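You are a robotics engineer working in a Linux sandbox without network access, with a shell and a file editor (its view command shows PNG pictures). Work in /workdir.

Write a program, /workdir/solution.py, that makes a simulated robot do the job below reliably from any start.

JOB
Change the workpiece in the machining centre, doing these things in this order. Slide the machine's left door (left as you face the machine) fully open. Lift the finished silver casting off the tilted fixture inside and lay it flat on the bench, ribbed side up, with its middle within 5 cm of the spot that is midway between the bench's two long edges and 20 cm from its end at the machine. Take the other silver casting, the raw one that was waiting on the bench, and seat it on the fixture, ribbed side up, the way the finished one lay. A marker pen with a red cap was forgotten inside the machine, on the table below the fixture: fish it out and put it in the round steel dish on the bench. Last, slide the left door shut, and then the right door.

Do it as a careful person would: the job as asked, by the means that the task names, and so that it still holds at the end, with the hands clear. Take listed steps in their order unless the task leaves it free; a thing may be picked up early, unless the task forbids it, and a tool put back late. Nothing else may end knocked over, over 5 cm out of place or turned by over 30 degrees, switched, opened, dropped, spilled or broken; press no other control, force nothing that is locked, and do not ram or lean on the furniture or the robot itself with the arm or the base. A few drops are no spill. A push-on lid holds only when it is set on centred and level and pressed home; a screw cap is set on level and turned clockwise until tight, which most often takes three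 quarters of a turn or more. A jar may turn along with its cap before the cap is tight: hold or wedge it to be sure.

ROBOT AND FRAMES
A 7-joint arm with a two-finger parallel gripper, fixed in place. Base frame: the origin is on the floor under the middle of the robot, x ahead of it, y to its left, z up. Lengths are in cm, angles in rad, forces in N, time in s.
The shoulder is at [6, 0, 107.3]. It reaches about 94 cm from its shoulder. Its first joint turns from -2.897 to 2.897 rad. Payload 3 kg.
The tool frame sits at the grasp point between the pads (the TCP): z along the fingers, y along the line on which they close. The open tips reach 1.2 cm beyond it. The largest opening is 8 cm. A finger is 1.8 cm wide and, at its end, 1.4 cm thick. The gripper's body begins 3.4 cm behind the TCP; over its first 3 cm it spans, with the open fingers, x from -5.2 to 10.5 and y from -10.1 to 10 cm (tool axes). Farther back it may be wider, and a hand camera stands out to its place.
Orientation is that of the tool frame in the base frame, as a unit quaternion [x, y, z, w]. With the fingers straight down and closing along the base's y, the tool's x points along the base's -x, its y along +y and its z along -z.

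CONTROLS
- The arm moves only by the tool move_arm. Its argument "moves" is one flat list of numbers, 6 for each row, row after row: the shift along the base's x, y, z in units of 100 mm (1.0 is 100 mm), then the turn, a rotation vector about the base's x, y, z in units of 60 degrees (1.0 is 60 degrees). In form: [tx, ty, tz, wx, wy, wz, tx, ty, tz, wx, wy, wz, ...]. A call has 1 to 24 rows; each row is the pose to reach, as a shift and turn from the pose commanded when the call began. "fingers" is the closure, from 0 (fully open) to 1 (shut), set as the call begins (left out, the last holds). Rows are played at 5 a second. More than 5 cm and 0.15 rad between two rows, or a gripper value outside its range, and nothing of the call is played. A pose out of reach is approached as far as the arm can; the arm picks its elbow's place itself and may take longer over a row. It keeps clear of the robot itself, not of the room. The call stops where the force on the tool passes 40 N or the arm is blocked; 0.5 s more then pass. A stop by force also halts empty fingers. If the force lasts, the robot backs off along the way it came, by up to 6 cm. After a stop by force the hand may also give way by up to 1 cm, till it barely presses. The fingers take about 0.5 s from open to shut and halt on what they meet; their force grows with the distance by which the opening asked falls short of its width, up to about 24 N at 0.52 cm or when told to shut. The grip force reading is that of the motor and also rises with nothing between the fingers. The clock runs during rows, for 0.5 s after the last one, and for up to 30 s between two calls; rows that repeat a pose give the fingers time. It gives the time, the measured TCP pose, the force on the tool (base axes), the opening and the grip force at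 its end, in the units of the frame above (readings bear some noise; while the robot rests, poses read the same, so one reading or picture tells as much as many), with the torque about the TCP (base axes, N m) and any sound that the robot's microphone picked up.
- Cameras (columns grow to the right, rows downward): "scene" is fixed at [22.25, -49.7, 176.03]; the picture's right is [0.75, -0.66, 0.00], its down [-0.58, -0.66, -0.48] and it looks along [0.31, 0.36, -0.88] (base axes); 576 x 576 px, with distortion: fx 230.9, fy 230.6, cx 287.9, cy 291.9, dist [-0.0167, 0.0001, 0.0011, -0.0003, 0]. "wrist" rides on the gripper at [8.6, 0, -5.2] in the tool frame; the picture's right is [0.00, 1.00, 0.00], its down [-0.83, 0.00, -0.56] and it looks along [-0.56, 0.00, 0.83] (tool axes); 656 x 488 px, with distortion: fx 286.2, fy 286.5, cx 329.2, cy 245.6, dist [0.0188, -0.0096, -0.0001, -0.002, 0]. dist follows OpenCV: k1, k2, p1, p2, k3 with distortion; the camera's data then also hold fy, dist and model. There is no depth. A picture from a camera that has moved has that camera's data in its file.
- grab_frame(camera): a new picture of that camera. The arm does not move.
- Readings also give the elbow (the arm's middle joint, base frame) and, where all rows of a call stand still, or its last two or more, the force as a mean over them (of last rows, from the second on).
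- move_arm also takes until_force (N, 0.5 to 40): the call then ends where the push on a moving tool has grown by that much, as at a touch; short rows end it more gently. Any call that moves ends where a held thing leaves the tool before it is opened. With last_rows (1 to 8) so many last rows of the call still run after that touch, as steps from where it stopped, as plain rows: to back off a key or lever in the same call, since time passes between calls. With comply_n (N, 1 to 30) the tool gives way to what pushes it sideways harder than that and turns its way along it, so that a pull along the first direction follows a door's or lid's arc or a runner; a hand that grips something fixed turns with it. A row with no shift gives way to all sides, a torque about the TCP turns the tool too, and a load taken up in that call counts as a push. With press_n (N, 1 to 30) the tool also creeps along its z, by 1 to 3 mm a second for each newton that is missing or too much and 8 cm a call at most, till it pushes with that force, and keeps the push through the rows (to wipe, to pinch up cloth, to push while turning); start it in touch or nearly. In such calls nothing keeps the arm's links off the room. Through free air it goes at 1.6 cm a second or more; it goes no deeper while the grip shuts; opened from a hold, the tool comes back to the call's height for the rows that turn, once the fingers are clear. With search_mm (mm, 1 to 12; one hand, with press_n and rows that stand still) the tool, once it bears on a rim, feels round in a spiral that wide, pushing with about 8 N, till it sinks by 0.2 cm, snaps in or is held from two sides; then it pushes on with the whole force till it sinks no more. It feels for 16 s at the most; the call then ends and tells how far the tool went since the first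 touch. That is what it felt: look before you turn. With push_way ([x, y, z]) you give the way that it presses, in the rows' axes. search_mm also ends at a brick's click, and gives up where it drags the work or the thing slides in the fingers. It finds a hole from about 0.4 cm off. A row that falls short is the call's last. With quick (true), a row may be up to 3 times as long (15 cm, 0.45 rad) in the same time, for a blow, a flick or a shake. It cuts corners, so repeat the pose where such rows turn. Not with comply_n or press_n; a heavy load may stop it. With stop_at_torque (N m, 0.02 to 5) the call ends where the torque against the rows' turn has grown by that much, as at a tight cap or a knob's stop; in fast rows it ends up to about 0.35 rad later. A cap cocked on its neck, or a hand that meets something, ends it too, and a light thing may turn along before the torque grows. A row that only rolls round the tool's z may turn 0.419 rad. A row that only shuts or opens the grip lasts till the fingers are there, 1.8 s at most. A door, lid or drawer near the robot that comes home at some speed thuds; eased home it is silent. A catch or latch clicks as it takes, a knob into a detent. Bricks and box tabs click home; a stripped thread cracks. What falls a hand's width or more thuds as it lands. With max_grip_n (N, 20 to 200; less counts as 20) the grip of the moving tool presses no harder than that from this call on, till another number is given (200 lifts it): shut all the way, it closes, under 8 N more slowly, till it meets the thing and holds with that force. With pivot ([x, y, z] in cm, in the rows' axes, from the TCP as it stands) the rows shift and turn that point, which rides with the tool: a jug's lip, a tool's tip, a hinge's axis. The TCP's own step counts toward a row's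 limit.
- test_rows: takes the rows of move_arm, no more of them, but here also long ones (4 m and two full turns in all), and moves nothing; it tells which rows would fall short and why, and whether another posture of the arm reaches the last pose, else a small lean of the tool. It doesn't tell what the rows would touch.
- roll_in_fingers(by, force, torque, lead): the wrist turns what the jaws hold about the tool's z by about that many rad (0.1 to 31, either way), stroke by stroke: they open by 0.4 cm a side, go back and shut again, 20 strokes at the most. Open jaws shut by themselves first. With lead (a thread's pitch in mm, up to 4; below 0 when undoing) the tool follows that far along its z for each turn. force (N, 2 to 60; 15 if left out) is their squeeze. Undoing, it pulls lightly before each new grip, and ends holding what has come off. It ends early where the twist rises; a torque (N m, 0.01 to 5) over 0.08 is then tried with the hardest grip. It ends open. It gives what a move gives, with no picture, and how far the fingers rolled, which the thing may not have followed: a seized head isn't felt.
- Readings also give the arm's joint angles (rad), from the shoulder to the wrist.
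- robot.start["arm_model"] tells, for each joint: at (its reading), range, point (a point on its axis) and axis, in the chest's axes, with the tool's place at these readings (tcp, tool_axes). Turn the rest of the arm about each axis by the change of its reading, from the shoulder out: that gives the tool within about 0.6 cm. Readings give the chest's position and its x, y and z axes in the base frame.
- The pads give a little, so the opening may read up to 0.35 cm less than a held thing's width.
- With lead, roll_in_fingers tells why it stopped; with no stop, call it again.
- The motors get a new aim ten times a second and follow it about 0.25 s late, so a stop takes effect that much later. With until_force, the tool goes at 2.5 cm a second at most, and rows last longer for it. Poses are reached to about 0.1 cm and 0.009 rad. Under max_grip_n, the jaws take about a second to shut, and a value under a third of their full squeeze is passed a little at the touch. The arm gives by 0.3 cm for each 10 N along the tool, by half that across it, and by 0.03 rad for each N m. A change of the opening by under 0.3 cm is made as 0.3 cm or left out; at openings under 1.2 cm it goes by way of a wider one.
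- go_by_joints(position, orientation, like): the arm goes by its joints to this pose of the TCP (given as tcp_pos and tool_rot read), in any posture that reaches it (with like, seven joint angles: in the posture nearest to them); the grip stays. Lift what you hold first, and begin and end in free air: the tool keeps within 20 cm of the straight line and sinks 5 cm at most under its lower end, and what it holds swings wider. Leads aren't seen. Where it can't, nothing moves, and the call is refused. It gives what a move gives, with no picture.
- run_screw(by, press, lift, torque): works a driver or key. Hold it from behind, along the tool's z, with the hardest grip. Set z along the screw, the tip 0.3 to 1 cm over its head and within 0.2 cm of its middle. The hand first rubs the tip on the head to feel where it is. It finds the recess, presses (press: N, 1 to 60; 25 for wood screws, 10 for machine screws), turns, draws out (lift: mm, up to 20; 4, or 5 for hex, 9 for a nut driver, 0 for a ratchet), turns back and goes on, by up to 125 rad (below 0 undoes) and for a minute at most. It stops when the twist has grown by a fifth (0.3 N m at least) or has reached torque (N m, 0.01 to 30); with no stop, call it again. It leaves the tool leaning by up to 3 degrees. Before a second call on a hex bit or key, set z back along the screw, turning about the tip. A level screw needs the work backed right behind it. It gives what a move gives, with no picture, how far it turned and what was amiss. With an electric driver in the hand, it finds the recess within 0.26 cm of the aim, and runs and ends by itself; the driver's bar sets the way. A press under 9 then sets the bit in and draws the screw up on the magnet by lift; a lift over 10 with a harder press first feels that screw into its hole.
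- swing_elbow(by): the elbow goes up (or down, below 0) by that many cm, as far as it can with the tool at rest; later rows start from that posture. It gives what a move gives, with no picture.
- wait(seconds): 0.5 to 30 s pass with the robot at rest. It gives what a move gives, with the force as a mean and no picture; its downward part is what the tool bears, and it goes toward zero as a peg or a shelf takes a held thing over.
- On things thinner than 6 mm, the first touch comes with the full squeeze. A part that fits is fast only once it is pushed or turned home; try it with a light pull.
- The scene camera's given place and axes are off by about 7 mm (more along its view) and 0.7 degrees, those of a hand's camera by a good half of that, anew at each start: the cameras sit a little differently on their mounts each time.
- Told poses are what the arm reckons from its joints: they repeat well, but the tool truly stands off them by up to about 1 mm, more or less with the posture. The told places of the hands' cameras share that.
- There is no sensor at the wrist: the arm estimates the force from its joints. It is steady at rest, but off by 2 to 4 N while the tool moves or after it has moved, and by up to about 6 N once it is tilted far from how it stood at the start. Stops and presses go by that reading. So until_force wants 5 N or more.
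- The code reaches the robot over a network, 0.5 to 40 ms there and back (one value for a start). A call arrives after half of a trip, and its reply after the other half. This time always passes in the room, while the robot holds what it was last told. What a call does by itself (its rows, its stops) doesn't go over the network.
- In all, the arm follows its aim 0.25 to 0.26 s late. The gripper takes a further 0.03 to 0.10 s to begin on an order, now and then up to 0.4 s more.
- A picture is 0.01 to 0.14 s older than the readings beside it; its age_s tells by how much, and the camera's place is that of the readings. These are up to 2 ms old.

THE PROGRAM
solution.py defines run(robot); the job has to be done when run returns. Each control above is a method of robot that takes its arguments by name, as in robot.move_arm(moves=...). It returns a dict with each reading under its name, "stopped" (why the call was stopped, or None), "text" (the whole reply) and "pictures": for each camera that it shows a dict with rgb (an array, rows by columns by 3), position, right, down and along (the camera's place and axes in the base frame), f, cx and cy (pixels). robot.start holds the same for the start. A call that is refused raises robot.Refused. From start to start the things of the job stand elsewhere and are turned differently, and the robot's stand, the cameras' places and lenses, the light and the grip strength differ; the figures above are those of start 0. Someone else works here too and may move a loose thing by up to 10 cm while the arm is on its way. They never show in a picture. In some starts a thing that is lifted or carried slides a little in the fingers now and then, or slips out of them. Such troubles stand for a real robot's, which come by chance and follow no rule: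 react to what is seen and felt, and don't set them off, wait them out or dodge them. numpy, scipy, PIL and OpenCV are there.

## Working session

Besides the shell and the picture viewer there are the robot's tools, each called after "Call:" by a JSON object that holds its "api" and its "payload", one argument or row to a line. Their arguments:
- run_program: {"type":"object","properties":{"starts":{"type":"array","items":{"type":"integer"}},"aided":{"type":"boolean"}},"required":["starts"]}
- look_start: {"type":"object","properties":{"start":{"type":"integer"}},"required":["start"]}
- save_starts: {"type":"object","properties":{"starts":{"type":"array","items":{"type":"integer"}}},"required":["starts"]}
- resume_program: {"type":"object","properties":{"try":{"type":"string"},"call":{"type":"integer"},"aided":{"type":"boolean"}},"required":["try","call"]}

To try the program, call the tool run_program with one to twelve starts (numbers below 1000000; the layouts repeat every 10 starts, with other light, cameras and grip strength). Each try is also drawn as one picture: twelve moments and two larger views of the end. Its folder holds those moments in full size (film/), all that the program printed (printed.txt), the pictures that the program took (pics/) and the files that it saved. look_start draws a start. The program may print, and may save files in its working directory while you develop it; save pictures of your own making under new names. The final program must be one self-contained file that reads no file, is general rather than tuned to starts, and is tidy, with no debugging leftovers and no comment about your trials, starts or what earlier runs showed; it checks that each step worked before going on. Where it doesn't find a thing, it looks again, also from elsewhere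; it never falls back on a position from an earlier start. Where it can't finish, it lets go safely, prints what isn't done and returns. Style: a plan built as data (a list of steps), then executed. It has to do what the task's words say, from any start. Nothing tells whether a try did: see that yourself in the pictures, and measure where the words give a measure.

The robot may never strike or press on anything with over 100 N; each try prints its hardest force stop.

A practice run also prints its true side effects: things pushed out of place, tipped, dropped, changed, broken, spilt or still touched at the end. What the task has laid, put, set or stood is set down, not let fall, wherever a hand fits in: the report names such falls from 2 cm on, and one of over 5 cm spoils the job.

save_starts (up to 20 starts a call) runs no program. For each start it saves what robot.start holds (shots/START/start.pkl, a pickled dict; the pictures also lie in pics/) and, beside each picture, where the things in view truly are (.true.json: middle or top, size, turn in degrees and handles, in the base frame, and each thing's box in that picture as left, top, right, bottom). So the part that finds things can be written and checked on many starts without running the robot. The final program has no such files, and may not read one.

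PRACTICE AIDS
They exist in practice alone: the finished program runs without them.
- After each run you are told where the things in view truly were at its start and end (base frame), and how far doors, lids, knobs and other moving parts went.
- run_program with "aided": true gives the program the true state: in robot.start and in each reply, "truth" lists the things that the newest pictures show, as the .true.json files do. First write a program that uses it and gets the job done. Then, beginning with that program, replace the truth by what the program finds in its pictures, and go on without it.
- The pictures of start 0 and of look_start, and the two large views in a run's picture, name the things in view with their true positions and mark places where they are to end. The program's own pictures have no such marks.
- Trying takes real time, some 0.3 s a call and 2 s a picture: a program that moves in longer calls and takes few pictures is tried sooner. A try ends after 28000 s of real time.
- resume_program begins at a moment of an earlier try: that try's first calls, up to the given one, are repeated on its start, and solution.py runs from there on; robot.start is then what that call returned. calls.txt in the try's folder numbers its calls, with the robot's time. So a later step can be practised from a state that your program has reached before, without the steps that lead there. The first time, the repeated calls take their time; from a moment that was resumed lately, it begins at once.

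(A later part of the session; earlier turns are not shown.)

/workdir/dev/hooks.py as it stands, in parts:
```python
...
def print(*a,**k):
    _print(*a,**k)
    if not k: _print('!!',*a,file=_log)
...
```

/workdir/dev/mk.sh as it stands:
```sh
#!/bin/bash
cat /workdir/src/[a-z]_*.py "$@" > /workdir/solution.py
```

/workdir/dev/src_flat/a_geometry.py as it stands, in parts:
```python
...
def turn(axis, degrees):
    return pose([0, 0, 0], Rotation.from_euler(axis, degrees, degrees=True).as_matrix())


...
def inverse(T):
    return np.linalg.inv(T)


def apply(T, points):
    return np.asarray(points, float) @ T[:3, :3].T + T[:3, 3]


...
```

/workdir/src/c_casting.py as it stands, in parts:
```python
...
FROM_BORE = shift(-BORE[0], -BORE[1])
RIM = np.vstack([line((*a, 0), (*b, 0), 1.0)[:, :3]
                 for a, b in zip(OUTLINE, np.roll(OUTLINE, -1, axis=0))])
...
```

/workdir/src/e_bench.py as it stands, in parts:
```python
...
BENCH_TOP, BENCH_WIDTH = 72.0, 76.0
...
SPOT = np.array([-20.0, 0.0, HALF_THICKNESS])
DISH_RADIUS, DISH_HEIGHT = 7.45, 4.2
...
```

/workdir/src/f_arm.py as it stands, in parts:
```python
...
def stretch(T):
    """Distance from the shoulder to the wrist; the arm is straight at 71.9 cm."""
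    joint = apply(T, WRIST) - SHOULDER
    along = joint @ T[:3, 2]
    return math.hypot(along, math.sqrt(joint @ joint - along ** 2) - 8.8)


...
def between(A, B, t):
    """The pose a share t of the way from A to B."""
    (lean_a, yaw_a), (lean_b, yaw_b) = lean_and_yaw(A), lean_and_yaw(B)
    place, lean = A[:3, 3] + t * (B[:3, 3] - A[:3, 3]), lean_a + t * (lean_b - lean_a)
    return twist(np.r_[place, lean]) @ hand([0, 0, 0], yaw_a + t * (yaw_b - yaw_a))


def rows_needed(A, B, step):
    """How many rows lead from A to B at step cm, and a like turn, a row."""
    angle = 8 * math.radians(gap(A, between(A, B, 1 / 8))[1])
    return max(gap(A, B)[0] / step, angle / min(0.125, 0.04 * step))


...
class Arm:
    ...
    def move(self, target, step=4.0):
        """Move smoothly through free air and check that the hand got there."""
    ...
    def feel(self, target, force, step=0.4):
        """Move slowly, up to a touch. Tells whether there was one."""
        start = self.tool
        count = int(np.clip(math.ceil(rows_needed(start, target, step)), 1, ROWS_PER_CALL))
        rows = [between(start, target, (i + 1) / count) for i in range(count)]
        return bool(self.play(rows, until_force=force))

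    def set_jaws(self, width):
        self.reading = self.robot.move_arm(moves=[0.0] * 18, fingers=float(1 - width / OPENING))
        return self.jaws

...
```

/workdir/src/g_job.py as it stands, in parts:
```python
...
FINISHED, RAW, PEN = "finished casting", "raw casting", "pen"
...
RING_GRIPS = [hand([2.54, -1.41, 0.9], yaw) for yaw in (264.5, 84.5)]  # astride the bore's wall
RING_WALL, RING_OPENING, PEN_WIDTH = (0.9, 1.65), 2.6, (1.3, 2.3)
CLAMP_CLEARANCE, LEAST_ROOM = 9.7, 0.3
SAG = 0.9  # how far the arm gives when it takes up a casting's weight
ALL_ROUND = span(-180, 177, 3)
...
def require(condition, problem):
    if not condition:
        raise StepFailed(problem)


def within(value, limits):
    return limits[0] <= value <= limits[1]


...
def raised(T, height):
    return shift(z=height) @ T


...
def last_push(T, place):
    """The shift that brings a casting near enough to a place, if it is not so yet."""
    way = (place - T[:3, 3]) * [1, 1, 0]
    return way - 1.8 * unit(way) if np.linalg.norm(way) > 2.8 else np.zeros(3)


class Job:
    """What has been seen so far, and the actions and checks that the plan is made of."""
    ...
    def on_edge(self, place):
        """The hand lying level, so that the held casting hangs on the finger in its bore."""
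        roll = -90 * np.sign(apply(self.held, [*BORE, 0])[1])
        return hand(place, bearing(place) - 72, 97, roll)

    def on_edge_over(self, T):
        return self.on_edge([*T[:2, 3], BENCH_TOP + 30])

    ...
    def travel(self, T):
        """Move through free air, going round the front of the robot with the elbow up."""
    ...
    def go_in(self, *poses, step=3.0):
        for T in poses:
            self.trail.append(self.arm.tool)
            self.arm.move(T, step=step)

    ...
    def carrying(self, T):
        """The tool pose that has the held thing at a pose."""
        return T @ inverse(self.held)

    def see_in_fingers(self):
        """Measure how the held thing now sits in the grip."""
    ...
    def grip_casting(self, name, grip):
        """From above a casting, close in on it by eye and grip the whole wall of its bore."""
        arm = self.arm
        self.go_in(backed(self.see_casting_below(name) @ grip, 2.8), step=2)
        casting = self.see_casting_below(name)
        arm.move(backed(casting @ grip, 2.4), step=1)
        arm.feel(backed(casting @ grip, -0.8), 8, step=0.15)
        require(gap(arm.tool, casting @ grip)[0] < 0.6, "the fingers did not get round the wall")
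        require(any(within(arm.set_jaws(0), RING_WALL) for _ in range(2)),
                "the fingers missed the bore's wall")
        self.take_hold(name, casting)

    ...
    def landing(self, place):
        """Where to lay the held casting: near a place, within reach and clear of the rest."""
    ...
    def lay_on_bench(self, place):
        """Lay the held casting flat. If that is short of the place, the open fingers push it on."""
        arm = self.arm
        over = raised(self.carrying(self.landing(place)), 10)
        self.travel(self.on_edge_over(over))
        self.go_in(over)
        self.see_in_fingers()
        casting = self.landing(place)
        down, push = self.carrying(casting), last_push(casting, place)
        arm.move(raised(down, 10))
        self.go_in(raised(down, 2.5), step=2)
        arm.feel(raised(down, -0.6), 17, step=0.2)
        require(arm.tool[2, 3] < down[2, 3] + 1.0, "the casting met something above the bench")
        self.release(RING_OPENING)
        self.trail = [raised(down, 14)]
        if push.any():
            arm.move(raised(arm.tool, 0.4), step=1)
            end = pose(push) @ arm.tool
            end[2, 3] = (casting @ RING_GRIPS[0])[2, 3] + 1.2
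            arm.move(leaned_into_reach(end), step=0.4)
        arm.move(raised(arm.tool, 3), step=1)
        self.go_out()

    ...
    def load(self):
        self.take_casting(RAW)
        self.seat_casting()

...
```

```bash
cd /workdir; python3 - <<'E'
p='src/g_job.py'; s=open(p).read()
old=s[s.index("        over = raised(self.carrying(self.landing(place)), 10)\n"):s.index("        arm.feel(raised(down, -0.6), 17, step=0.2)")]
new='''        self.travel(self.on_edge_over(self.carrying(self.landing(place))))
        self.see_in_fingers()
        low = raised(self.carrying(self.landing(place)), HOVER)
        self.go_in(raised(between(arm.tool, low, 0.5), 4), low)
        self.see_in_fingers()
        casting = self.landing(place)
        down, push = self.carrying(casting), last_push(casting, place)
        arm.move(raised(down, HOVER - 0.5), step=1.5)
'''
s=s.replace(old,new)
s=s.replace("SAG = 0.9  # how far","HOVER = 4.0  # how high over the bench a casting is turned flat\nSAG = 0.9  # how far")
s=s.replace('''        require(any(within(arm.set_jaws(0), RING_WALL) for _ in range(2)),
''','''        require(any(within(arm.set_jaws(0), RING_WALL) and arm.squeezes for _ in range(2)),
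''')
open(p,'w').write(s)
E
sed -n '/def lay_on_bench/,/def seat_casting/p' src/g_job.py
cat > dev/t44.py <<'E'
import sys; sys.path.insert(0,'/workdir/dev')
src=''.join(open(f).read() for f in sorted(__import__('glob').glob('/workdir/src/[a-z]_*.py')))
exec(src)
import pickle
np.set_printoptions(precision=1,suppress=True,linewidth=200)
class R: start=dict(tcp_pos=[0,0,0],tool_rot=[0,1,0,0])
for run in ('039_start21','039_start22','039_start24','039_start28'):
    st=pickle.load(open(f'/workdir/runs/{run}/state3.pkl','rb'))
    for G in RING_GRIPS:
      for sw in (0,-10,10):
        job=Job(R); job.__dict__.update(st); job.carried=FINISHED
        job.held=inverse(G)@inverse(FROM_BORE)@turn('z',sw)@FROM_BORE
        place=apply(job.bench,SPOT)
        e=job.on_edge(place); job.arm.reading=dict(tcp_pos=e[:3,3],tool_rot=Rotation.from_matrix(e[:3,:3]).as_quat())
        L=job.landing(place); low=raised(job.carrying(L),HOVER); edge=job.on_edge_over(low)
        half=raised(between(edge,low,0.5),4)
        out=[];far=[]
        for A,B in ((edge,half),(half,low)):
            for t in np.linspace(0,1,6):
                T=between(A,B,t); P=np.vstack([apply(T@job.held,RIM+[0,0,z]) for z in(-1.5,1.5)])
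                out.append(P[:,2].min()-BENCH_TOP)
                Pd=P[np.linalg.norm(P[:,:2]-job.dish[:2,3],axis=1)<DISH_RADIUS+1]
                far.append(Pd[:,2].min()-BENCH_TOP if len(Pd) else 99)
        print(run,sw,np.array(out),'dish',min(far),'rows %.1f %.1f'%(rows_needed(edge,half,2.4),rows_needed(half,low,2.4)),'stretch %.1f %.1f %.1f'%(stretch(edge),stretch(half),stretch(low)))
E
python3 dev/t44.py
```

```text
    def lay_on_bench(self, place):
        """Lay the held casting flat. If that is short of the place, the open fingers push it on."""
        arm = self.arm
        self.travel(self.on_edge_over(self.carrying(self.landing(place))))
        self.see_in_fingers()
        low = raised(self.carrying(self.landing(place)), HOVER)
        self.go_in(raised(between(arm.tool, low, 0.5), 4), low)
        self.see_in_fingers()
        casting = self.landing(place)
        down, push = self.carrying(casting), last_push(casting, place)
        arm.move(raised(down, HOVER - 0.5), step=1.5)
        arm.feel(raised(down, -0.6), 17, step=0.2)
        require(arm.tool[2, 3] < down[2, 3] + 1.0, "the casting met something above the bench")
        self.release(RING_OPENING)
        self.trail = [raised(down, 14)]
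        if push.any():
            arm.move(raised(arm.tool, 0.4), step=1)
            end = pose(push) @ arm.tool
            end[2, 3] = (casting @ RING_GRIPS[0])[2, 3] + 1.2
            arm.move(leaned_into_reach(end), step=0.4)
        arm.move(raised(arm.tool, 3), step=1)
        self.go_out()

    def seat_casting(self):
039_start21 0 [10.3  8.1  6.6  6.3  6.7  7.9  7.9  7.7  6.8  5.5  4.6  4. ] dish 99 rows 12.3 12.3 stretch 66.6 66.6 70.4
039_start21 -10 [9.8 8.  7.  6.9 7.7 9.  9.  7.8 6.2 5.2 4.6 4. ] dish 99 rows 12.3 12.3 stretch 66.3 66.4 70.1
039_start21 10 [11.4  8.6  6.8  6.1  6.5  7.7  7.7  7.6  7.3  5.8  4.8  4. ] dish 99 rows 13.0 13.0 stretch 66.4 66.5 70.3
039_start21 0 [10.3  8.1  6.6  6.3  6.7  7.9  7.9  7.7  6.8  5.5  4.6  4. ] dish 99 rows 12.3 12.3 stretch 66.6 66.6 70.4
039_start21 -10 [9.8 8.  7.  6.9 7.7 9.  9.  7.8 6.2 5.2 4.6 4. ] dish 99 rows 12.3 12.3 stretch 66.3 66.4 70.1
039_start21 10 [11.4  8.6  6.8  6.1  6.5  7.7  7.7  7.6  7.3  5.8  4.8  4. ] dish 99 rows 13.0 13.0 stretch 66.4 66.5 70.3
039_start22 0 [10.3  8.1  7.   7.3  8.6 10.1 10.1  7.8  6.5  5.5  4.8  4. ] dish 9.66664649735631 rows 14.5 14.5 stretch 66.5 66.6 70.4
039_start22 -10 [9.8 8.1 7.5 8.2 9.9 9.  9.  7.2 6.2 5.4 4.8 4. ] dish 10.961915944531455 rows 14.3 14.3 stretch 66.5 66.6 70.4
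039_start22 10 [11.4  8.5  6.8  6.6  7.6  9.3  9.3  8.7  6.9  5.7  4.8  4. ] dish 9.578271721246196 rows 14.5 14.5 stretch 66.4 66.5 70.2
039_start22 0 [10.3  8.1  6.8  6.9  7.9  9.6  9.6  8.   6.4  5.5  4.7  4. ] dish 9.180325010633126 rows 13.7 13.7 stretch 66.2 66.3 70.1
039_start22 -10 [9.8 8.1 7.4 7.8 9.2 9.3 9.3 7.3 6.1 5.3 4.7 4. ] dish 9.275483966977845 rows 13.7 13.7 stretch 66.4 66.4 70.2
039_start22 10 [11.4  8.6  6.8  6.4  7.   8.5  8.5  8.7  7.   5.7  4.8  4. ] dish 6.749756406418712 rows 13.8 13.8 stretch 66.5 66.6 70.4
039_start24 0 [10.3  8.1  7.1  7.7  9.4  9.8  9.8  7.7  6.6  5.6  4.9  4. ] dish 11.996372710165943 rows 15.2 15.2 stretch 66.6 66.6 70.4
039_start24 -10 [9.8 8.1 7.4 7.8 9.2 9.3 9.3 7.3 6.1 5.3 4.7 4. ] dish 9.275807886581589 rows 13.7 13.7 stretch 66.5 66.6 70.3
039_start24 10 [11.4  8.4  7.   7.3  8.9 10.6 10.6  8.2  6.9  5.8  5.   4. ] dish 12.271991319235028 rows 16.0 16.0 stretch 66.5 66.5 70.3
039_start24 0 [10.3  8.1  6.8  6.9  7.9  9.6  9.6  8.   6.4  5.5  4.7  4. ] dish 6.801190249119557 rows 13.7 13.7 stretch 66.4 66.4 70.2
039_start24 -10 [9.8 8.1 7.4 7.8 9.2 9.3 9.3 7.3 6.1 5.3 4.7 4. ] dish 9.275807886581575 rows 13.7 13.7 stretch 66.5 66.6 70.3
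039_start24 10 [11.4  8.6  6.8  6.4  7.   8.5  8.5  8.7  7.   5.7  4.8  4. ] dish 4.0 rows 13.8 13.8 stretch 66.2 66.3 70.0
039_start28 0 [10.3  8.1  6.7  6.5  7.3  8.6  8.6  8.4  6.6  5.4  4.7  4. ] dish 99 rows 12.9 12.9 stretch 66.5 66.6 70.3
039_start28 -10 [9.8 8.  7.  6.9 7.7 9.  9.  7.8 6.2 5.2 4.6 4. ] dish 99 rows 12.3 12.3 stretch 66.2 66.2 70.0
039_start28 10 [11.4  8.7  6.8  6.   6.1  7.1  7.1  6.8  6.7  6.   4.8  4. ] dish 99 rows 12.3 12.3 stretch 66.6 66.6 70.4
039_start28 0 [10.3  8.1  6.7  6.5  7.3  8.6  8.6  8.4  6.6  5.4  4.7  4. ] dish 99 rows 12.9 12.9 stretch 66.5 66.6 70.3
039_start28 -10 [9.8 8.  7.  6.9 7.7 9.  9.  7.8 6.2 5.2 4.6 4. ] dish 99 rows 12.3 12.3 stretch 66.2 66.2 70.0
039_start28 10 [11.4  8.7  6.8  6.   6.1  7.1  7.1  6.8  6.7  6.   4.8  4. ] dish 99 rows 12.3 12.3 stretch 66.6 66.6 70.4
```

```bash
cd /workdir; sed -i 's/^HOVER = 4.0/HOVER = 4.6/; s/arm.move(raised(down, HOVER - 0.5), step=1.5)/arm.move(raised(down, HOVER), step=1.5)/' src/g_job.py; cd dev; ./mk.sh hooks.py; grep -n "HOVER" ../solution.py
```

```text
740:HOVER = 4.6  # how high over the bench a casting is turned flat
1196:        low = raised(self.carrying(self.landing(place)), HOVER)
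1201:        arm.move(raised(down, HOVER), step=1.5)
```

Call:
{"api": "run_program", "payload": {
  "starts": [200,201,202,203,204,205,206,207,208,209]
}}

```text
start 200: the program ran to its end; ended at 761 s after 370 calls; force stops 0; side effects: none; picture: runs/058_start200/film.png
truly, at the start (base frame, cm): left machine door middle [62.4, 6.0, 145.3], slid to 0.0 (shut 0.0, open 44.8); timing cover casting middle [78.7, -37.9, 125.5], turned -135.0 degrees; robot bench top [36.4, 105.0, 72.0], turned -135.0 degrees; raw timing cover middle [19.1, 70.1, 73.5], turned -135.0 degrees; fixture seat top [79.3, -38.6, 124.3], turned -135.0 degrees; marker pen middle [57.6, -32.3, 92.9], turned 45.0 degrees; chip dish middle [47.4, 34.6, 74.1], turned -135.0 degrees; right machine door middle [-8.3, -64.7, 145.3], slid to 44.8 (shut 0.0, open 44.8); front fixture clamp middle [61.1, -30.6, 117.7], turned to 72.0 degrees (shut 0.0, open 72.0); front piston rod middle [62.3, -32.7, 111.7], slid to 1.33 (shut 0.0, open 1.3)
truly, at the end (base frame, cm): left machine door middle [94.1, 37.7, 145.3], slid to 44.8 (shut 0.0, open 44.8); timing cover casting middle [60.2, 60.4, 73.5], turned -122.0 degrees; raw timing cover middle [78.7, -37.8, 125.5], turned -135.0 degrees; fixture seat top [79.3, -38.6, 124.3], turned -135.0 degrees; marker pen middle [58.4, -36.8, 91.7], turned 45.0 degrees; chip dish middle [47.4, 34.6, 74.1], turned -135.0 degrees; right machine door middle [-8.3, -64.7, 145.3], slid to 44.8 (shut 0.0, open 44.8)
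truly, parts that move: left machine door slides from 0 (shut) to 448 (open) mm: 0 at the start, 0 to 448 on the way, 448 at the end; right machine door slides from 0 (shut) to 448 (open) mm: 448 at the start, 448 to 448 on the way, 448 at the end; front fixture clamp turns from 0 (shut) to 72 (open) degrees: 72 at the start, 72 to 72 on the way, 72 at the end; front piston rod slides from 0 (shut) to 13 (open) mm: 13.3 at the start, 13.3 to 13.3 on the way, 13.3 at the end; right fixture clamp turns from 0 (shut) to 72 (open) degrees: 72 at the start, 72 to 72 on the way, 72 at the end; tilting fixture turns from 0 (shut) to 35 (open) degrees: 35 at the start, 35 to 35 on the way, 35 at the end; left fixture clamp turns from 0 (shut) to 72 (open) degrees: 72 at the start, 72 to 72 on the way, 72 at the end; right piston rod slides from 0 (shut) to 13 (open) mm: 13.3 at the start, 13.3 to 13.3 on the way, 13.3 at the end
Trouble with 'put the pen in the dish': the pen is not where it was seen
Trouble with 'put the pen in the dish': the pen is not where it was seen
Trouble with 'put the pen in the dish': the pen is not where it was seen
Trouble with 'put the pen in the dish': the pen is not where it was seen
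Trouble with 'put the pen in the dish': the pen is not where it was seen
Trouble with 'put the pen in the dish': the pen is not where it was seen
Trouble with 'put the pen in the dish': the pen is not where it was seen
Trouble with 'put the pen in the dish': the pen is not where it was seen
Not done: put the pen in the dish; shut the left door; shut the right door.

start 201: the program ran to its end; ended at 427 s after 199 calls; force stops 0; side effects: none; picture: runs/058_start201/film.png
truly, at the start (base frame, cm): left machine door middle [62.4, 6.1, 145.3], slid to 0.0 (shut 0.0, open 44.8); timing cover casting middle [78.7, -37.8, 125.5], turned -135.0 degrees; robot bench top [36.4, 105.0, 72.0], turned -135.0 degrees; raw timing cover middle [26.0, 75.9, 73.5], turned -49.0 degrees; fixture seat top [79.3, -38.6, 124.3], turned -135.0 degrees; marker pen middle [55.6, -36.8, 92.9], turned -2.0 degrees; chip dish middle [47.4, 34.7, 74.1], turned -135.0 degrees; right machine door middle [-8.3, -64.7, 145.3], slid to 44.8 (shut 0.0, open 44.8)
truly, at the end (base frame, cm): left machine door middle [62.4, 6.1, 145.3], slid to -0.0 (shut 0.0, open 44.8); timing cover casting middle [60.3, 60.5, 73.5], turned -122.0 degrees; robot bench top [36.4, 105.0, 72.0], turned -135.0 degrees; raw timing cover middle [78.8, -37.8, 125.5], turned -135.0 degrees; fixture seat top [79.3, -38.6, 124.3], turned -135.0 degrees; marker pen middle [46.8, 34.4, 75.8], turned -46.0 degrees; chip dish middle [47.4, 34.7, 74.1], turned -135.0 degrees; right machine door middle [23.4, -33.0, 145.3], slid to -0.0 (shut 0.0, open 44.8)
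truly, parts that move: left machine door slides from 0 (shut) to 448 (open) mm: 0 at the start, 0 to 448 on the way, -0 at the end; right machine door slides from 0 (shut) to 448 (open) mm: 448 at the start, -0 to 448 on the way, -0 at the end; front fixture clamp turns from 0 (shut) to 72 (open) degrees: 72 at the start, 72 to 72 on the way, 72 at the end; front piston rod slides from 0 (shut) to 13 (open) mm: 13.3 at the start, 13.3 to 13.3 on the way, 13.3 at the end; right fixture clamp turns from 0 (shut) to 72 (open) degrees: 72 at the start, 72 to 72 on the way, 72 at the end; tilting fixture turns from 0 (shut) to 35 (open) degrees: 35 at the start, 35 to 35 on the way, 35 at the end; left fixture clamp turns from 0 (shut) to 72 (open) degrees: 72 at the start, 72 to 72 on the way, 72 at the end; right piston rod slides from 0 (shut) to 13 (open) mm: 13.3 at the start, 13.3 to 13.3 on the way, 13.3 at the end
The job is done.

start 202: the program ran to its end; ended at 465 s after 214 calls; force stops 0; side effects: none; picture: runs/058_start202/film.png
truly, at the start (base frame, cm): left machine door middle [62.4, 13.1, 145.3], slid to 0.0 (shut 0.0, open 44.8); timing cover casting middle [78.7, -30.8, 125.5], turned -135.0 degrees; robot bench top [36.4, 112.1, 72.0], turned -135.0 degrees; raw timing cover middle [24.2, 80.7, 73.5], turned 39.0 degrees; fixture seat top [79.3, -31.5, 124.3], turned -135.0 degrees; marker pen middle [61.9, -24.0, 92.9], turned -86.0 degrees; chip dish middle [47.4, 41.7, 74.1], turned -135.0 degrees; right machine door middle [-8.3, -57.6, 145.3], slid to 44.8 (shut 0.0, open 44.8); front fixture clamp middle [61.1, -23.5, 117.7], turned to 72.0 degrees (shut 0.0, open 72.0); front piston rod middle [62.3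, -25.7, 111.7], slid to 1.33 (shut 0.0, open 1.3); right fixture clamp middle [74.6, -43.1, 134.1], turned to 72.0 degrees (shut 0.0, open 72.0)
truly, at the end (base frame, cm): left machine door middle [62.4, 13.1, 145.3], slid to -0.0 (shut 0.0, open 44.8); timing cover casting middle [60.1, 67.4, 73.5], turned -137.0 degrees; robot bench top [36.4, 112.1, 72.0], turned -135.0 degrees; raw timing cover middle [78.7, -30.8, 125.5], turned -135.0 degrees; fixture seat top [79.3, -31.5, 124.3], turned -135.0 degrees; chip dish middle [47.4, 41.7, 74.1], turned -135.0 degrees; right machine door middle [23.4, -25.9, 145.3], slid to -0.0 (shut 0.0, open 44.8)
truly, parts that move: left machine door slides from 0 (shut) to 448 (open) mm: 0 at the start, 0 to 448 on the way, -0 at the end; right machine door slides from 0 (shut) to 448 (open) mm: 448 at the start, -0 to 448 on the way, -0 at the end; front fixture clamp turns from 0 (shut) to 72 (open) degrees: 72 at the start, 72 to 72 on the way, 72 at the end; front piston rod slides from 0 (shut) to 13 (open) mm: 13.3 at the start, 13.3 to 13.3 on the way, 13.3 at the end; right fixture clamp turns from 0 (shut) to 72 (open) degrees: 72 at the start, 72 to 72 on the way, 72 at the end; tilting fixture turns from 0 (shut) to 35 (open) degrees: 35 at the start, 35 to 35 on the way, 35 at the end; left fixture clamp turns from 0 (shut) to 72 (open) degrees: 72 at the start, 72 to 72 on the way, 72 at the end; right piston rod slides from 0 (shut) to 13 (open) mm: 13.3 at the start, 13.3 to 13.3 on the way, 13.3 at the end
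The job is done.

start 203: the program ran to its end; ended at 465 s after 214 calls; force stops 0; side effects: none; picture: runs/058_start203/film.png
truly, at the start (base frame, cm): left machine door middle [62.4, 13.1, 145.3], slid to 0.0 (shut 0.0, open 44.8); timing cover casting middle [78.7, -30.8, 125.5], turned -135.0 degrees; robot bench top [36.4, 112.1, 72.0], turned -135.0 degrees; raw timing cover middle [21.8, 80.5, 73.5], turned 52.0 degrees; fixture seat top [79.3, -31.5, 124.3], turned -135.0 degrees; marker pen middle [59.4, -22.8, 92.9], turned 93.0 degrees; chip dish middle [47.4, 41.7, 74.1], turned -135.0 degrees; right machine door middle [-8.3, -57.6, 145.3], slid to 44.8 (shut 0.0, open 44.8)
truly, at the end (base frame, cm): left machine door middle [62.4, 13.1, 145.3], slid to -0.0 (shut 0.0, open 44.8); timing cover casting middle [60.0, 67.4, 73.5], turned -150.0 degrees; raw timing cover middle [78.7, -30.8, 125.5], turned -135.0 degrees; fixture seat top [79.3, -31.5, 124.3], turned -135.0 degrees; chip dish middle [47.4, 41.7, 74.1], turned -135.0 degrees; right machine door middle [23.4, -25.9, 145.3], slid to -0.0 (shut 0.0, open 44.8)
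truly, parts that move: left machine door slides from 0 (shut) to 448 (open) mm: 0 at the start, 0 to 448 on the way, -0 at the end; right machine door slides from 0 (shut) to 448 (open) mm: 448 at the start, -0 to 448 on the way, -0 at the end; front fixture clamp turns from 0 (shut) to 72 (open) degrees: 72 at the start, 72 to 72 on the way, 72 at the end; front piston rod slides from 0 (shut) to 13 (open) mm: 13.3 at the start, 13.3 to 13.3 on the way, 13.3 at the end; right fixture clamp turns from 0 (shut) to 72 (open) degrees: 72 at the start, 72 to 72 on the way, 72 at the end; tilting fixture turns from 0 (shut) to 35 (open) degrees: 35 at the start, 35 to 35 on the way, 35 at the end; left fixture clamp turns from 0 (shut) to 72 (open) degrees: 72 at the start, 72 to 72 on the way, 72 at the end; right piston rod slides from 0 (shut) to 13 (open) mm: 13.3 at the start, 13.3 to 13.3 on the way, 13.3 at the end
The job is done.

start 204: the program ran to its end; ended at 603 s after 313 calls; force stops 0; side effects: none; picture: runs/058_start204/film.png
truly, at the start (base frame, cm): left machine door middle [62.4, 13.1, 145.3], slid to 0.0 (shut 0.0, open 44.8); timing cover casting middle [78.7, -30.8, 125.5], turned -135.0 degrees; robot bench top [36.4, 112.1, 72.0], turned -135.0 degrees; raw timing cover middle [19.1, 77.2, 73.5], turned -135.0 degrees; fixture seat top [79.3, -31.5, 124.3], turned -135.0 degrees; marker pen middle [69.9, -16.8, 92.9], turned 178.0 degrees; chip dish middle [47.4, 41.7, 74.1], turned -135.0 degrees; right machine door middle [-8.3, -57.6, 145.3], slid to 44.8 (shut 0.0, open 44.8)
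truly, at the end (base frame, cm): left machine door middle [94.1, 44.8, 145.3], slid to 44.8 (shut 0.0, open 44.8); timing cover casting middle [59.8, 67.5, 73.5], turned -136.0 degrees; raw timing cover middle [78.7, -30.8, 125.5], turned -135.0 degrees; fixture seat top [79.3, -31.5, 124.3], turned -135.0 degrees; marker pen middle [45.6, 53.6, 72.8], turned 163.0 degrees; chip dish middle [47.4, 41.7, 74.1], turned -135.0 degrees; right machine door middle [-8.3, -57.6, 145.3], slid to 44.8 (shut 0.0, open 44.8)
truly, parts that move: left machine door slides from 0 (shut) to 448 (open) mm: 0 at the start, 0 to 448 on the way, 448 at the end; right machine door slides from 0 (shut) to 448 (open) mm: 448 at the start, 448 to 448 on the way, 448 at the end; front fixture clamp turns from 0 (shut) to 72 (open) degrees: 72 at the start, 72 to 72 on the way, 72 at the end; front piston rod slides from 0 (shut) to 13 (open) mm: 13.3 at the start, 13.3 to 13.3 on the way, 13.3 at the end; right fixture clamp turns from 0 (shut) to 72 (open) degrees: 72 at the start, 72 to 72 on the way, 72 at the end; tilting fixture turns from 0 (shut) to 35 (open) degrees: 35 at the start, 35 to 35 on the way, 35 at the end; left fixture clamp turns from 0 (shut) to 72 (open) degrees: 72 at the start, 72 to 72 on the way, 72 at the end; right piston rod slides from 0 (shut) to 13 (open) mm: 13.3 at the start, 13.3 to 13.3 on the way, 13.3 at the end
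Trouble with 'put the pen in the dish': the check after it did not hold
Trouble with 'put the pen in the dish': the pen was not found
Trouble with 'put the pen in the dish': the pen was not found
Trouble with 'put the pen in the dish': the pen was not found
Trouble with 'put the pen in the dish': the pen was not found
Trouble with 'put the pen in the dish': the pen was not found
Trouble with 'put the pen in the dish': the pen was not found
Trouble with 'put the pen in the dish': the pen was not found
Not done: put the pen in the dish; shut the left door; shut the right door.

start 205: the program ran to its end; ended at 476 s after 229 calls; force stops 0; side effects: none; picture: runs/058_start205/film.png
truly, at the start (base frame, cm): left machine door middle [62.4, 13.1, 145.3], slid to 0.0 (shut 0.0, open 44.8); timing cover casting middle [78.7, -30.8, 125.5], turned -135.0 degrees; robot bench top [36.4, 112.1, 72.0], turned -135.0 degrees; raw timing cover middle [19.1, 77.2, 73.5], turned -135.0 degrees; fixture seat top [79.3, -31.5, 124.3], turned -135.0 degrees; marker pen middle [62.6, -21.0, 92.9], turned -114.0 degrees; chip dish middle [47.4, 41.7, 74.1], turned -135.0 degrees; right machine door middle [-8.3, -57.6, 145.3], slid to 44.8 (shut 0.0, open 44.8)
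truly, at the end (base frame, cm): left machine door middle [62.4, 13.1, 145.3], slid to -0.0 (shut 0.0, open 44.8); timing cover casting middle [60.0, 67.8, 73.5], turned -136.0 degrees; raw timing cover middle [78.7, -30.8, 125.5], turned -135.0 degrees; fixture seat top [79.3, -31.5, 124.3], turned -135.0 degrees; chip dish middle [47.4, 41.7, 74.1], turned -135.0 degrees; right machine door middle [23.4, -25.9, 145.3], slid to -0.0 (shut 0.0, open 44.8)
truly, parts that move: left machine door slides from 0 (shut) to 448 (open) mm: 0 at the start, 0 to 448 on the way, -0 at the end; right machine door slides from 0 (shut) to 448 (open) mm: 448 at the start, -0 to 448 on the way, -0 at the end; front fixture clamp turns from 0 (shut) to 72 (open) degrees: 72 at the start, 72 to 72 on the way, 72 at the end; front piston rod slides from 0 (shut) to 13 (open) mm: 13.3 at the start, 13.3 to 13.3 on the way, 13.3 at the end; right fixture clamp turns from 0 (shut) to 72 (open) degrees: 72 at the start, 72 to 72 on the way, 72 at the end; tilting fixture turns from 0 (shut) to 35 (open) degrees: 35 at the start, 35 to 35 on the way, 35 at the end; left fixture clamp turns from 0 (shut) to 72 (open) degrees: 72 at the start, 72 to 72 on the way, 72 at the end; right piston rod slides from 0 (shut) to 13 (open) mm: 13.3 at the start, 13.3 to 13.3 on the way, 13.3 at the end
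The job is done.

start 206: the program ran to its end; ended at 477 s after 217 calls; force stops 0; side effects: none; picture: runs/058_start206/film.png
truly, at the start (base frame, cm): left machine door middle [62.4, 13.1, 145.3], slid to 0.0 (shut 0.0, open 44.8); timing cover casting middle [78.7, -30.8, 125.5], turned -135.0 degrees; robot bench top [36.4, 112.1, 72.0], turned -135.0 degrees; raw timing cover middle [25.7, 82.0, 73.5], turned -39.0 degrees; fixture seat top [79.3, -31.5, 124.3], turned -135.0 degrees; marker pen middle [67.3, -17.9, 92.9], turned -1.0 degrees; chip dish middle [47.4, 41.7, 74.1], turned -135.0 degrees; right machine door middle [-8.3, -57.6, 145.3], slid to 44.8 (shut 0.0, open 44.8); front fixture clamp middle [61.2, -23.5, 117.7], turned to 72.0 degrees (shut 0.0, open 72.0); front piston rod middle [62.3, -25.6, 111.7], slid to 1.33 (shut 0.0, open 1.3)
truly, at the end (base frame, cm): left machine door middle [62.4, 13.1, 145.3], slid to -0.0 (shut 0.0, open 44.8); timing cover casting middle [60.3, 66.4, 73.5], turned -164.0 degrees; raw timing cover middle [78.8, -30.8, 125.5], turned -135.0 degrees; fixture seat top [79.3, -31.5, 124.3], turned -135.0 degrees; chip dish middle [47.4, 41.7, 74.1], turned -135.0 degrees; right machine door middle [23.4, -25.9, 145.3], slid to -0.0 (shut 0.0, open 44.8)
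truly, parts that move: left machine door slides from 0 (shut) to 448 (open) mm: 0 at the start, 0 to 448 on the way, -0 at the end; right machine door slides from 0 (shut) to 448 (open) mm: 448 at the start, -0 to 448 on the way, -0 at the end; front fixture clamp turns from 0 (shut) to 72 (open) degrees: 72 at the start, 72 to 72 on the way, 72 at the end; front piston rod slides from 0 (shut) to 13 (open) mm: 13.3 at the start, 13.3 to 13.3 on the way, 13.3 at the end; right fixture clamp turns from 0 (shut) to 72 (open) degrees: 72 at the start, 72 to 72 on the way, 72 at the end; tilting fixture turns from 0 (shut) to 35 (open) degrees: 35 at the start, 35 to 35 on the way, 35 at the end; left fixture clamp turns from 0 (shut) to 72 (open) degrees: 72 at the start, 72 to 72 on the way, 72 at the end; right piston rod slides from 0 (shut) to 13 (open) mm: 13.3 at the start, 13.3 to 13.3 on the way, 13.3 at the end
The job is done.

start 207: the program ran to its end; ended at 435 s after 201 calls; force stops 0; side effects: none; picture: runs/058_start207/film.png
truly, at the start (base frame, cm): left machine door middle [62.4, 6.1, 145.3], slid to 0.0 (shut 0.0, open 44.8); timing cover casting middle [78.7, -37.8, 125.5], turned -135.0 degrees; robot bench top [36.4, 105.0, 72.0], turned -135.0 degrees; raw timing cover middle [19.1, 70.1, 73.5], turned -135.0 degrees; fixture seat top [79.3, -38.6, 124.3], turned -135.0 degrees; marker pen middle [62.6, -30.5, 92.9], turned -87.0 degrees; chip dish middle [47.4, 34.7, 74.1], turned -135.0 degrees; right machine door middle [-8.3, -64.7, 145.3], slid to 44.8 (shut 0.0, open 44.8)
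truly, at the end (base frame, cm): left machine door middle [62.4, 6.1, 145.3], slid to -0.0 (shut 0.0, open 44.8); timing cover casting middle [60.2, 60.4, 73.5], turned -122.0 degrees; robot bench top [36.4, 105.0, 72.0], turned -135.0 degrees; raw timing cover middle [78.7, -37.8, 125.5], turned -135.0 degrees; fixture seat top [79.3, -38.6, 124.3], turned -135.0 degrees; chip dish middle [47.4, 34.6, 74.1], turned -135.0 degrees; right machine door middle [23.4, -33.0, 145.3], slid to -0.0 (shut 0.0, open 44.8)
truly, parts that move: left machine door slides from 0 (shut) to 448 (open) mm: 0 at the start, 0 to 448 on the way, -0 at the end; right machine door slides from 0 (shut) to 448 (open) mm: 448 at the start, -0 to 448 on the way, -0 at the end; front fixture clamp turns from 0 (shut) to 72 (open) degrees: 72 at the start, 72 to 72 on the way, 72 at the end; front piston rod slides from 0 (shut) to 13 (open) mm: 13.3 at the start, 13.3 to 13.3 on the way, 13.3 at the end; right fixture clamp turns from 0 (shut) to 72 (open) degrees: 72 at the start, 72 to 72 on the way, 72 at the end; tilting fixture turns from 0 (shut) to 35 (open) degrees: 35 at the start, 35 to 35 on the way, 35 at the end; left fixture clamp turns from 0 (shut) to 72 (open) degrees: 72 at the start, 72 to 72 on the way, 72 at the end; right piston rod slides from 0 (shut) to 13 (open) mm: 13.3 at the start, 13.3 to 13.3 on the way, 13.3 at the end
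The job is done.

start 208: the program ran to its end; ended at 449 s after 208 calls; force stops 0; side effects: none; picture: runs/058_start208/film.png
truly, at the start (base frame, cm): left machine door middle [62.5, 6.1, 145.3], slid to 0.11 (shut 0.0, open 44.8); timing cover casting middle [78.7, -37.9, 125.5], turned -135.0 degrees; robot bench top [36.4, 105.0, 72.0], turned -135.0 degrees; raw timing cover middle [19.1, 70.1, 73.5], turned -135.0 degrees; fixture seat top [79.3, -38.6, 124.3], turned -135.0 degrees; marker pen middle [69.2, -24.8, 92.9], turned 127.0 degrees; chip dish middle [47.4, 34.6, 74.1], turned -135.0 degrees; right machine door middle [-8.3, -64.7, 145.3], slid to 44.8 (shut 0.0, open 44.8); front fixture clamp middle [61.1, -30.6, 117.7], turned to 72.0 degrees (shut 0.0, open 72.0); front piston rod middle [62.3, -32.7, 111.7], slid to 1.33 (shut 0.0, open 1.3)
truly, at the end (base frame, cm): left machine door middle [62.4, 6.0, 145.3], slid to -0.0 (shut 0.0, open 44.8); timing cover casting middle [60.4, 60.4, 73.5], turned -122.0 degrees; robot bench top [36.4, 105.0, 72.0], turned -135.0 degrees; raw timing cover middle [78.7, -37.9, 125.5], turned -135.0 degrees; fixture seat top [79.3, -38.6, 124.3], turned -135.0 degrees; marker pen middle [47.5, 34.8, 76.3], turned 135.0 degrees; chip dish middle [47.4, 34.6, 74.1], turned -135.0 degrees; right machine door middle [23.4, -33.0, 145.3], slid to -0.0 (shut 0.0, open 44.8)
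truly, parts that move: left machine door slides from 0 (shut) to 448 (open) mm: 1.1 at the start, -0 to 448 on the way, -0 at the end; right machine door slides from 0 (shut) to 448 (open) mm: 448 at the start, -0 to 448 on the way, -0 at the end; front fixture clamp turns from 0 (shut) to 72 (open) degrees: 72 at the start, 72 to 72 on the way, 72 at the end; front piston rod slides from 0 (shut) to 13 (open) mm: 13.3 at the start, 13.3 to 13.3 on the way, 13.3 at the end; right fixture clamp turns from 0 (shut) to 72 (open) degrees: 72 at the start, 72 to 72 on the way, 72 at the end; tilting fixture turns from 0 (shut) to 35 (open) degrees: 35 at the start, 35 to 35 on the way, 35 at the end; left fixture clamp turns from 0 (shut) to 72 (open) degrees: 72 at the start, 72 to 72 on the way, 72 at the end; right piston rod slides from 0 (shut) to 13 (open) mm: 13.3 at the start, 13.3 to 13.3 on the way, 13.3 at the end
The job is done.

start 209: the program ran to its end; ended at 488 s after 237 calls; force stops 0; side effects: none; picture: runs/058_start209/film.png
truly, at the start (base frame, cm): left machine door middle [62.4, 6.1, 145.3], slid to 0.0 (shut 0.0, open 44.8); timing cover casting middle [78.7, -37.8, 125.5], turned -135.0 degrees; robot bench top [36.4, 105.0, 72.0], turned -135.0 degrees; raw timing cover middle [19.1, 70.1, 73.5], turned -135.0 degrees; fixture seat top [79.3, -38.6, 124.3], turned -135.0 degrees; marker pen middle [50.9, -37.9, 92.9], turned -127.0 degrees; chip dish middle [47.4, 34.7, 74.1], turned -135.0 degrees; right machine door middle [-8.3, -64.7, 145.3], slid to 44.8 (shut 0.0, open 44.8)
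truly, at the end (base frame, cm): left machine door middle [62.4, 6.1, 145.3], slid to -0.0 (shut 0.0, open 44.8); timing cover casting middle [60.5, 60.4, 73.5], turned -122.0 degrees; raw timing cover middle [78.8, -37.8, 125.5], turned -135.0 degrees; fixture seat top [79.3, -38.6, 124.3], turned -135.0 degrees; marker pen middle [47.6, 34.8, 76.2], turned -44.0 degrees; chip dish middle [47.4, 34.7, 74.1], turned -135.0 degrees; right machine door middle [23.4, -33.0, 145.3], slid to -0.0 (shut 0.0, open 44.8)
truly, parts that move: left machine door slides from 0 (shut) to 448 (open) mm: 0 at the start, 0 to 448 on the way, -0 at the end; right machine door slides from 0 (shut) to 448 (open) mm: 448 at the start, -0 to 448 on the way, -0 at the end; front fixture clamp turns from 0 (shut) to 72 (open) degrees: 72 at the start, 72 to 72 on the way, 72 at the end; front piston rod slides from 0 (shut) to 13 (open) mm: 13.3 at the start, 13.3 to 13.3 on the way, 13.3 at the end; right fixture clamp turns from 0 (shut) to 72 (open) degrees: 72 at the start, 72 to 72 on the way, 72 at the end; tilting fixture turns from 0 (shut) to 35 (open) degrees: 35 at the start, 35 to 35 on the way, 35 at the end; left fixture clamp turns from 0 (shut) to 72 (open) degrees: 72 at the start, 72 to 72 on the way, 72 at the end; right piston rod slides from 0 (shut) to 13 (open) mm: 13.3 at the start, 13.3 to 13.3 on the way, 13.3 at the end
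The job is done.
```

```bash
cd /workdir; sed -n '/== put the pen/,$p' runs/058_start200/log.txt | grep -vE ' wait ' | sed -E 's/ q \[[^]]*\] el \[[^]]*\]//; s/ move_//; s/ +/ /g' | cut -c1-130 | head -75
```

```text
== put the pen in the dish | call 124
 #125 t=288.0 [29.57, -0.36, 129.99] F [-0.6, -0.6, 0.3] w 2.59 0.0 
 #126 t=291.1 [52.73, -23.46, 118.71] F [-0.8, 0.7, 0.9] w 2.59 0.0 
 #128 picture
 > find_pen T[ 57.6 -32.12 92.9 ] yaw 45.0 tilt 0.0 | 1.44
 #129 t=293.6 [52.74, -23.44, 118.7] F [-1.0, 0.5, 0.8] w 7.94 0.1 
 #130 t=297.1 [51.77, -29.4, 105.67] F [-0.9, 0.1, 2.3] w 7.94 0.1 
 #132 picture
 > find_pen T[ 57.85 -32.36 92.9 ] yaw 43.0 tilt 0.0 | 1.49
 lower [30.49 -4.95 93.65] yaw 35 pitch 35 run -6 room 2.1
 #133 t=301.4 [52.12, -29.7, 96.2] F [-1.7, 0.7, 3.5] w 7.94 0.0 
 #134 t=303.7 [56.23, -33.91, 96.29] F [-1.2, 1.2, 1.8] w 7.94 0.1 
 #135 t=305.6 [56.29, -33.95, 93.66] F [-0.6, 0.9, 2.3] w 7.94 0.0 
 #136 t=306.9 [56.28, -33.95, 93.66] F [-0.9, 1.0, 2.1] w 5.67 0.1 
 #137 t=308.0 [56.28, -33.96, 93.66] F [-1.0, 0.9, 2.2] w 5.25 0.1 
 #138 t=309.1 [56.28, -33.95, 93.66] F [-0.9, 0.9, 2.2] w 4.87 0.0 
 #139 t=310.2 [56.28, -33.95, 93.66] F [-0.9, 0.8, 2.2] w 4.44 0.0 
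 #140 t=311.4 [56.28, -33.96, 93.66] F [-0.9, 0.9, 2.3] w 4.06 0.1 
 #141 t=312.5 [56.28, -33.95, 93.66] F [-0.9, 0.9, 2.2] w 3.67 0.1 
 #142 t=313.6 [56.28, -33.96, 93.66] F [-0.9, 1.0, 2.2] w 3.25 0.0 
 #143 t=314.7 [56.28, -33.96, 93.66] F [-0.9, 0.8, 2.1] w 2.87 0.1 
 #144 t=315.8 [56.28, -33.95, 93.66] F [-0.9, 0.9, 2.1] w 2.45 0.1 
 #145 t=317.1 [56.28, -33.95, 93.66] F [-1.0, 1.0, 2.2] w 4.97 0.0 
 #146 t=319.0 [56.26, -33.9, 96.31] F [-0.8, 0.5, 1.4] w 4.97 0.1 
 #147 t=321.4 [52.12, -29.66, 96.19] F [-0.7, 1.7, 2.0] w 4.97 0.1 
 #148 t=324.3 [51.73, -29.45, 105.66] F [0.0, 0.9, 1.4] w 4.97 0.1 
 #150 picture
 > find_pen T[ 57.75 -36.05 92.9 ] yaw 32.0 tilt 0.0 | 0.94
 #151 t=326.8 [51.74, -29.44, 105.64] F [-0.2, 1.0, 1.4] w 7.94 0.2 
 #152 t=329.0 [49.54, -30.89, 105.72] F [-1.5, 0.9, 2.9] w 7.94 0.0 
 #154 picture
 > find_pen T[ 57.66 -35.94 92.9 ] yaw 31.0 tilt 0.0 | 0.89
!! Trouble with 'put the pen in the dish': the pen is not where it was seen
 #156 t=334.8 [52.73, -23.38, 118.64] F [-0.6, -0.6, 1.2] w 7.94 0.0 
 #157 t=338.5 [41.09, -11.87, 124.36] F [0.0, 0.0, -0.8] w 7.94 0.0 
 #158 t=342.2 [29.62, -0.39, 129.94] F [-0.8, 0.3, -0.7] w 7.94 0.2 
 #159 t=343.7 [29.64, -0.41, 130.05] F [-1.2, -0.3, -0.8] w 7.94 0.0 
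 #160 t=346.9 [52.72, -23.35, 118.67] F [-0.9, 0.5, 1.1] w 7.94 0.1 
 #162 picture
 > find_pen T[ 58.77 -35.79 92.9 ] yaw 42.0 tilt 0.0 | 0.97
 #163 t=349.2 [52.71, -23.33, 118.65] F [-0.9, 0.4, 1.2] w 7.94 0.1 
 #164 t=352.0 [55.72, -23.26, 105.68] F [-0.6, -0.1, 2.3] w 7.94 0.0 
 #165 t=353.5 [55.71, -23.28, 105.67] F [0.0, 0.3, 2.3] w 0.0 23.8 
 lower [34.54 2.21 93.65] yaw 0 pitch 35 run -12 room 0.4
 #166 t=356.4 [55.74, -23.2, 96.28] F [-0.7, 0.7, 1.3] w 0.0 23.3 
 #167 t=359.8 [64.13, -31.72, 96.2] F [-1.0, 0.7, 0.7] w 0.0 22.8 
 #168 t=362.0 [64.29, -31.7, 94.19] F [0.5, -1.2, 0.8] w 0.0 23.0 row 7: the force on the tool changed by 
 #169 t=364.1 [62.98, -31.15, 94.38] F [-1.1, -1.0, 2.5] w 0.0 22.7 row 8: the force on the tool changed by 
 #170 t=365.2 [63.01, -31.13, 94.32] F [-1.4, -0.9, 4.1] w 0.0 23.2 
 #171 t=367.4 [60.32, -29.94, 97.13] F [-0.3, -0.2, 1.0] w 0.0 23.7 
 #172 t=370.7 [55.74, -23.29, 105.63] F [-0.2, 0.6, 2.0] w 0.0 23.0 
 #173 t=372.2 [55.75, -23.29, 105.63] F [0.0, 0.5, 2.0] w 8.01 0.1 
 #175 picture
 > find_pen T[ 58.52 -35.29 92.9 ] yaw 45.0 tilt 0.0 | 0.82
!! Trouble with 'put the pen in the dish': the pen is not where it was seen
 #177 t=377.5 [52.67, -23.29, 118.72] F [-0.9, 0.8, 0.7] w 8.01 0.0 
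 #178 t=381.2 [41.2, -11.84, 124.36] F [-0.9, 0.8, 0.7] w 8.01 0.0 
 #179 t=385.0 [29.62, -0.47, 130.01] F [0.2, 0.5, -0.1] w 8.01 0.2 
 #180 t=386.5 [29.65, -0.45, 130.02] F [0.6, 0.4, 0.2] w 8.01 0.2 
 #181 t=389.6 [52.73, -23.34, 118.65] F [-0.6, 1.7, 0.8] w 8.01 0.0 
 #183 picture
 > find_pen T[ 58.39 -36.02 92.9 ] yaw 44.0 tilt 0.0 | 1.29
 #184 t=391.9 [52.72, -23.3, 118.67] F [-0.8, 1.4, 0.7] w 8.01 0.1 
 #185 t=394.7 [55.51, -23.56, 105.66] F [-1.0, 1.6, 1.9] w 8.01 0.1 
 #186 t=396.3 [55.51, -23.55, 105.66] F [-1.0, 1.7, 1.9] w 0.0 23.6 
 lower [34.6 1.79 93.65] yaw 0 pitch 35 run -12 room 0.4
 #187 t=399.2 [55.41, -23.62, 96.29] F [-1.5, 1.0, 2.0] w 0.0 23.5 
 #188 t=402.5 [63.93, -32.05, 96.19] F [-1.3, 0.3, 3.0] w 0.0 23.2 
 #189 t=404.4 [64.1, -31.99, 94.08] F [0.9, 0.1, 8.4] w 0.0 23.3 
 #190 t=405.6 [64.07, -31.98, 94.11] F [-0.9, -1.4, 2.2] w 0.0 23.5 row 3: the force on the tool changed by 
 #191 t=406.7 [64.07, -31.98, 94.11] F [-0.9, -1.5, 2.1] w 0.0 24.1 
 #192 t=409.0 [60.17, -30.2, 97.1] F [-0.1, -0.5, 1.3] w 0.0 23.9 
 #193 t=412.3 [55.54, -23.54, 105.65] F [0.1, 0.0, 1.8] w 0.0 23.6 
 #194 t=413.9 [55.54, -23.54, 105.64] F [0.1, -0.1, 1.9] w 7.98 0.1 
 #196 picture
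```

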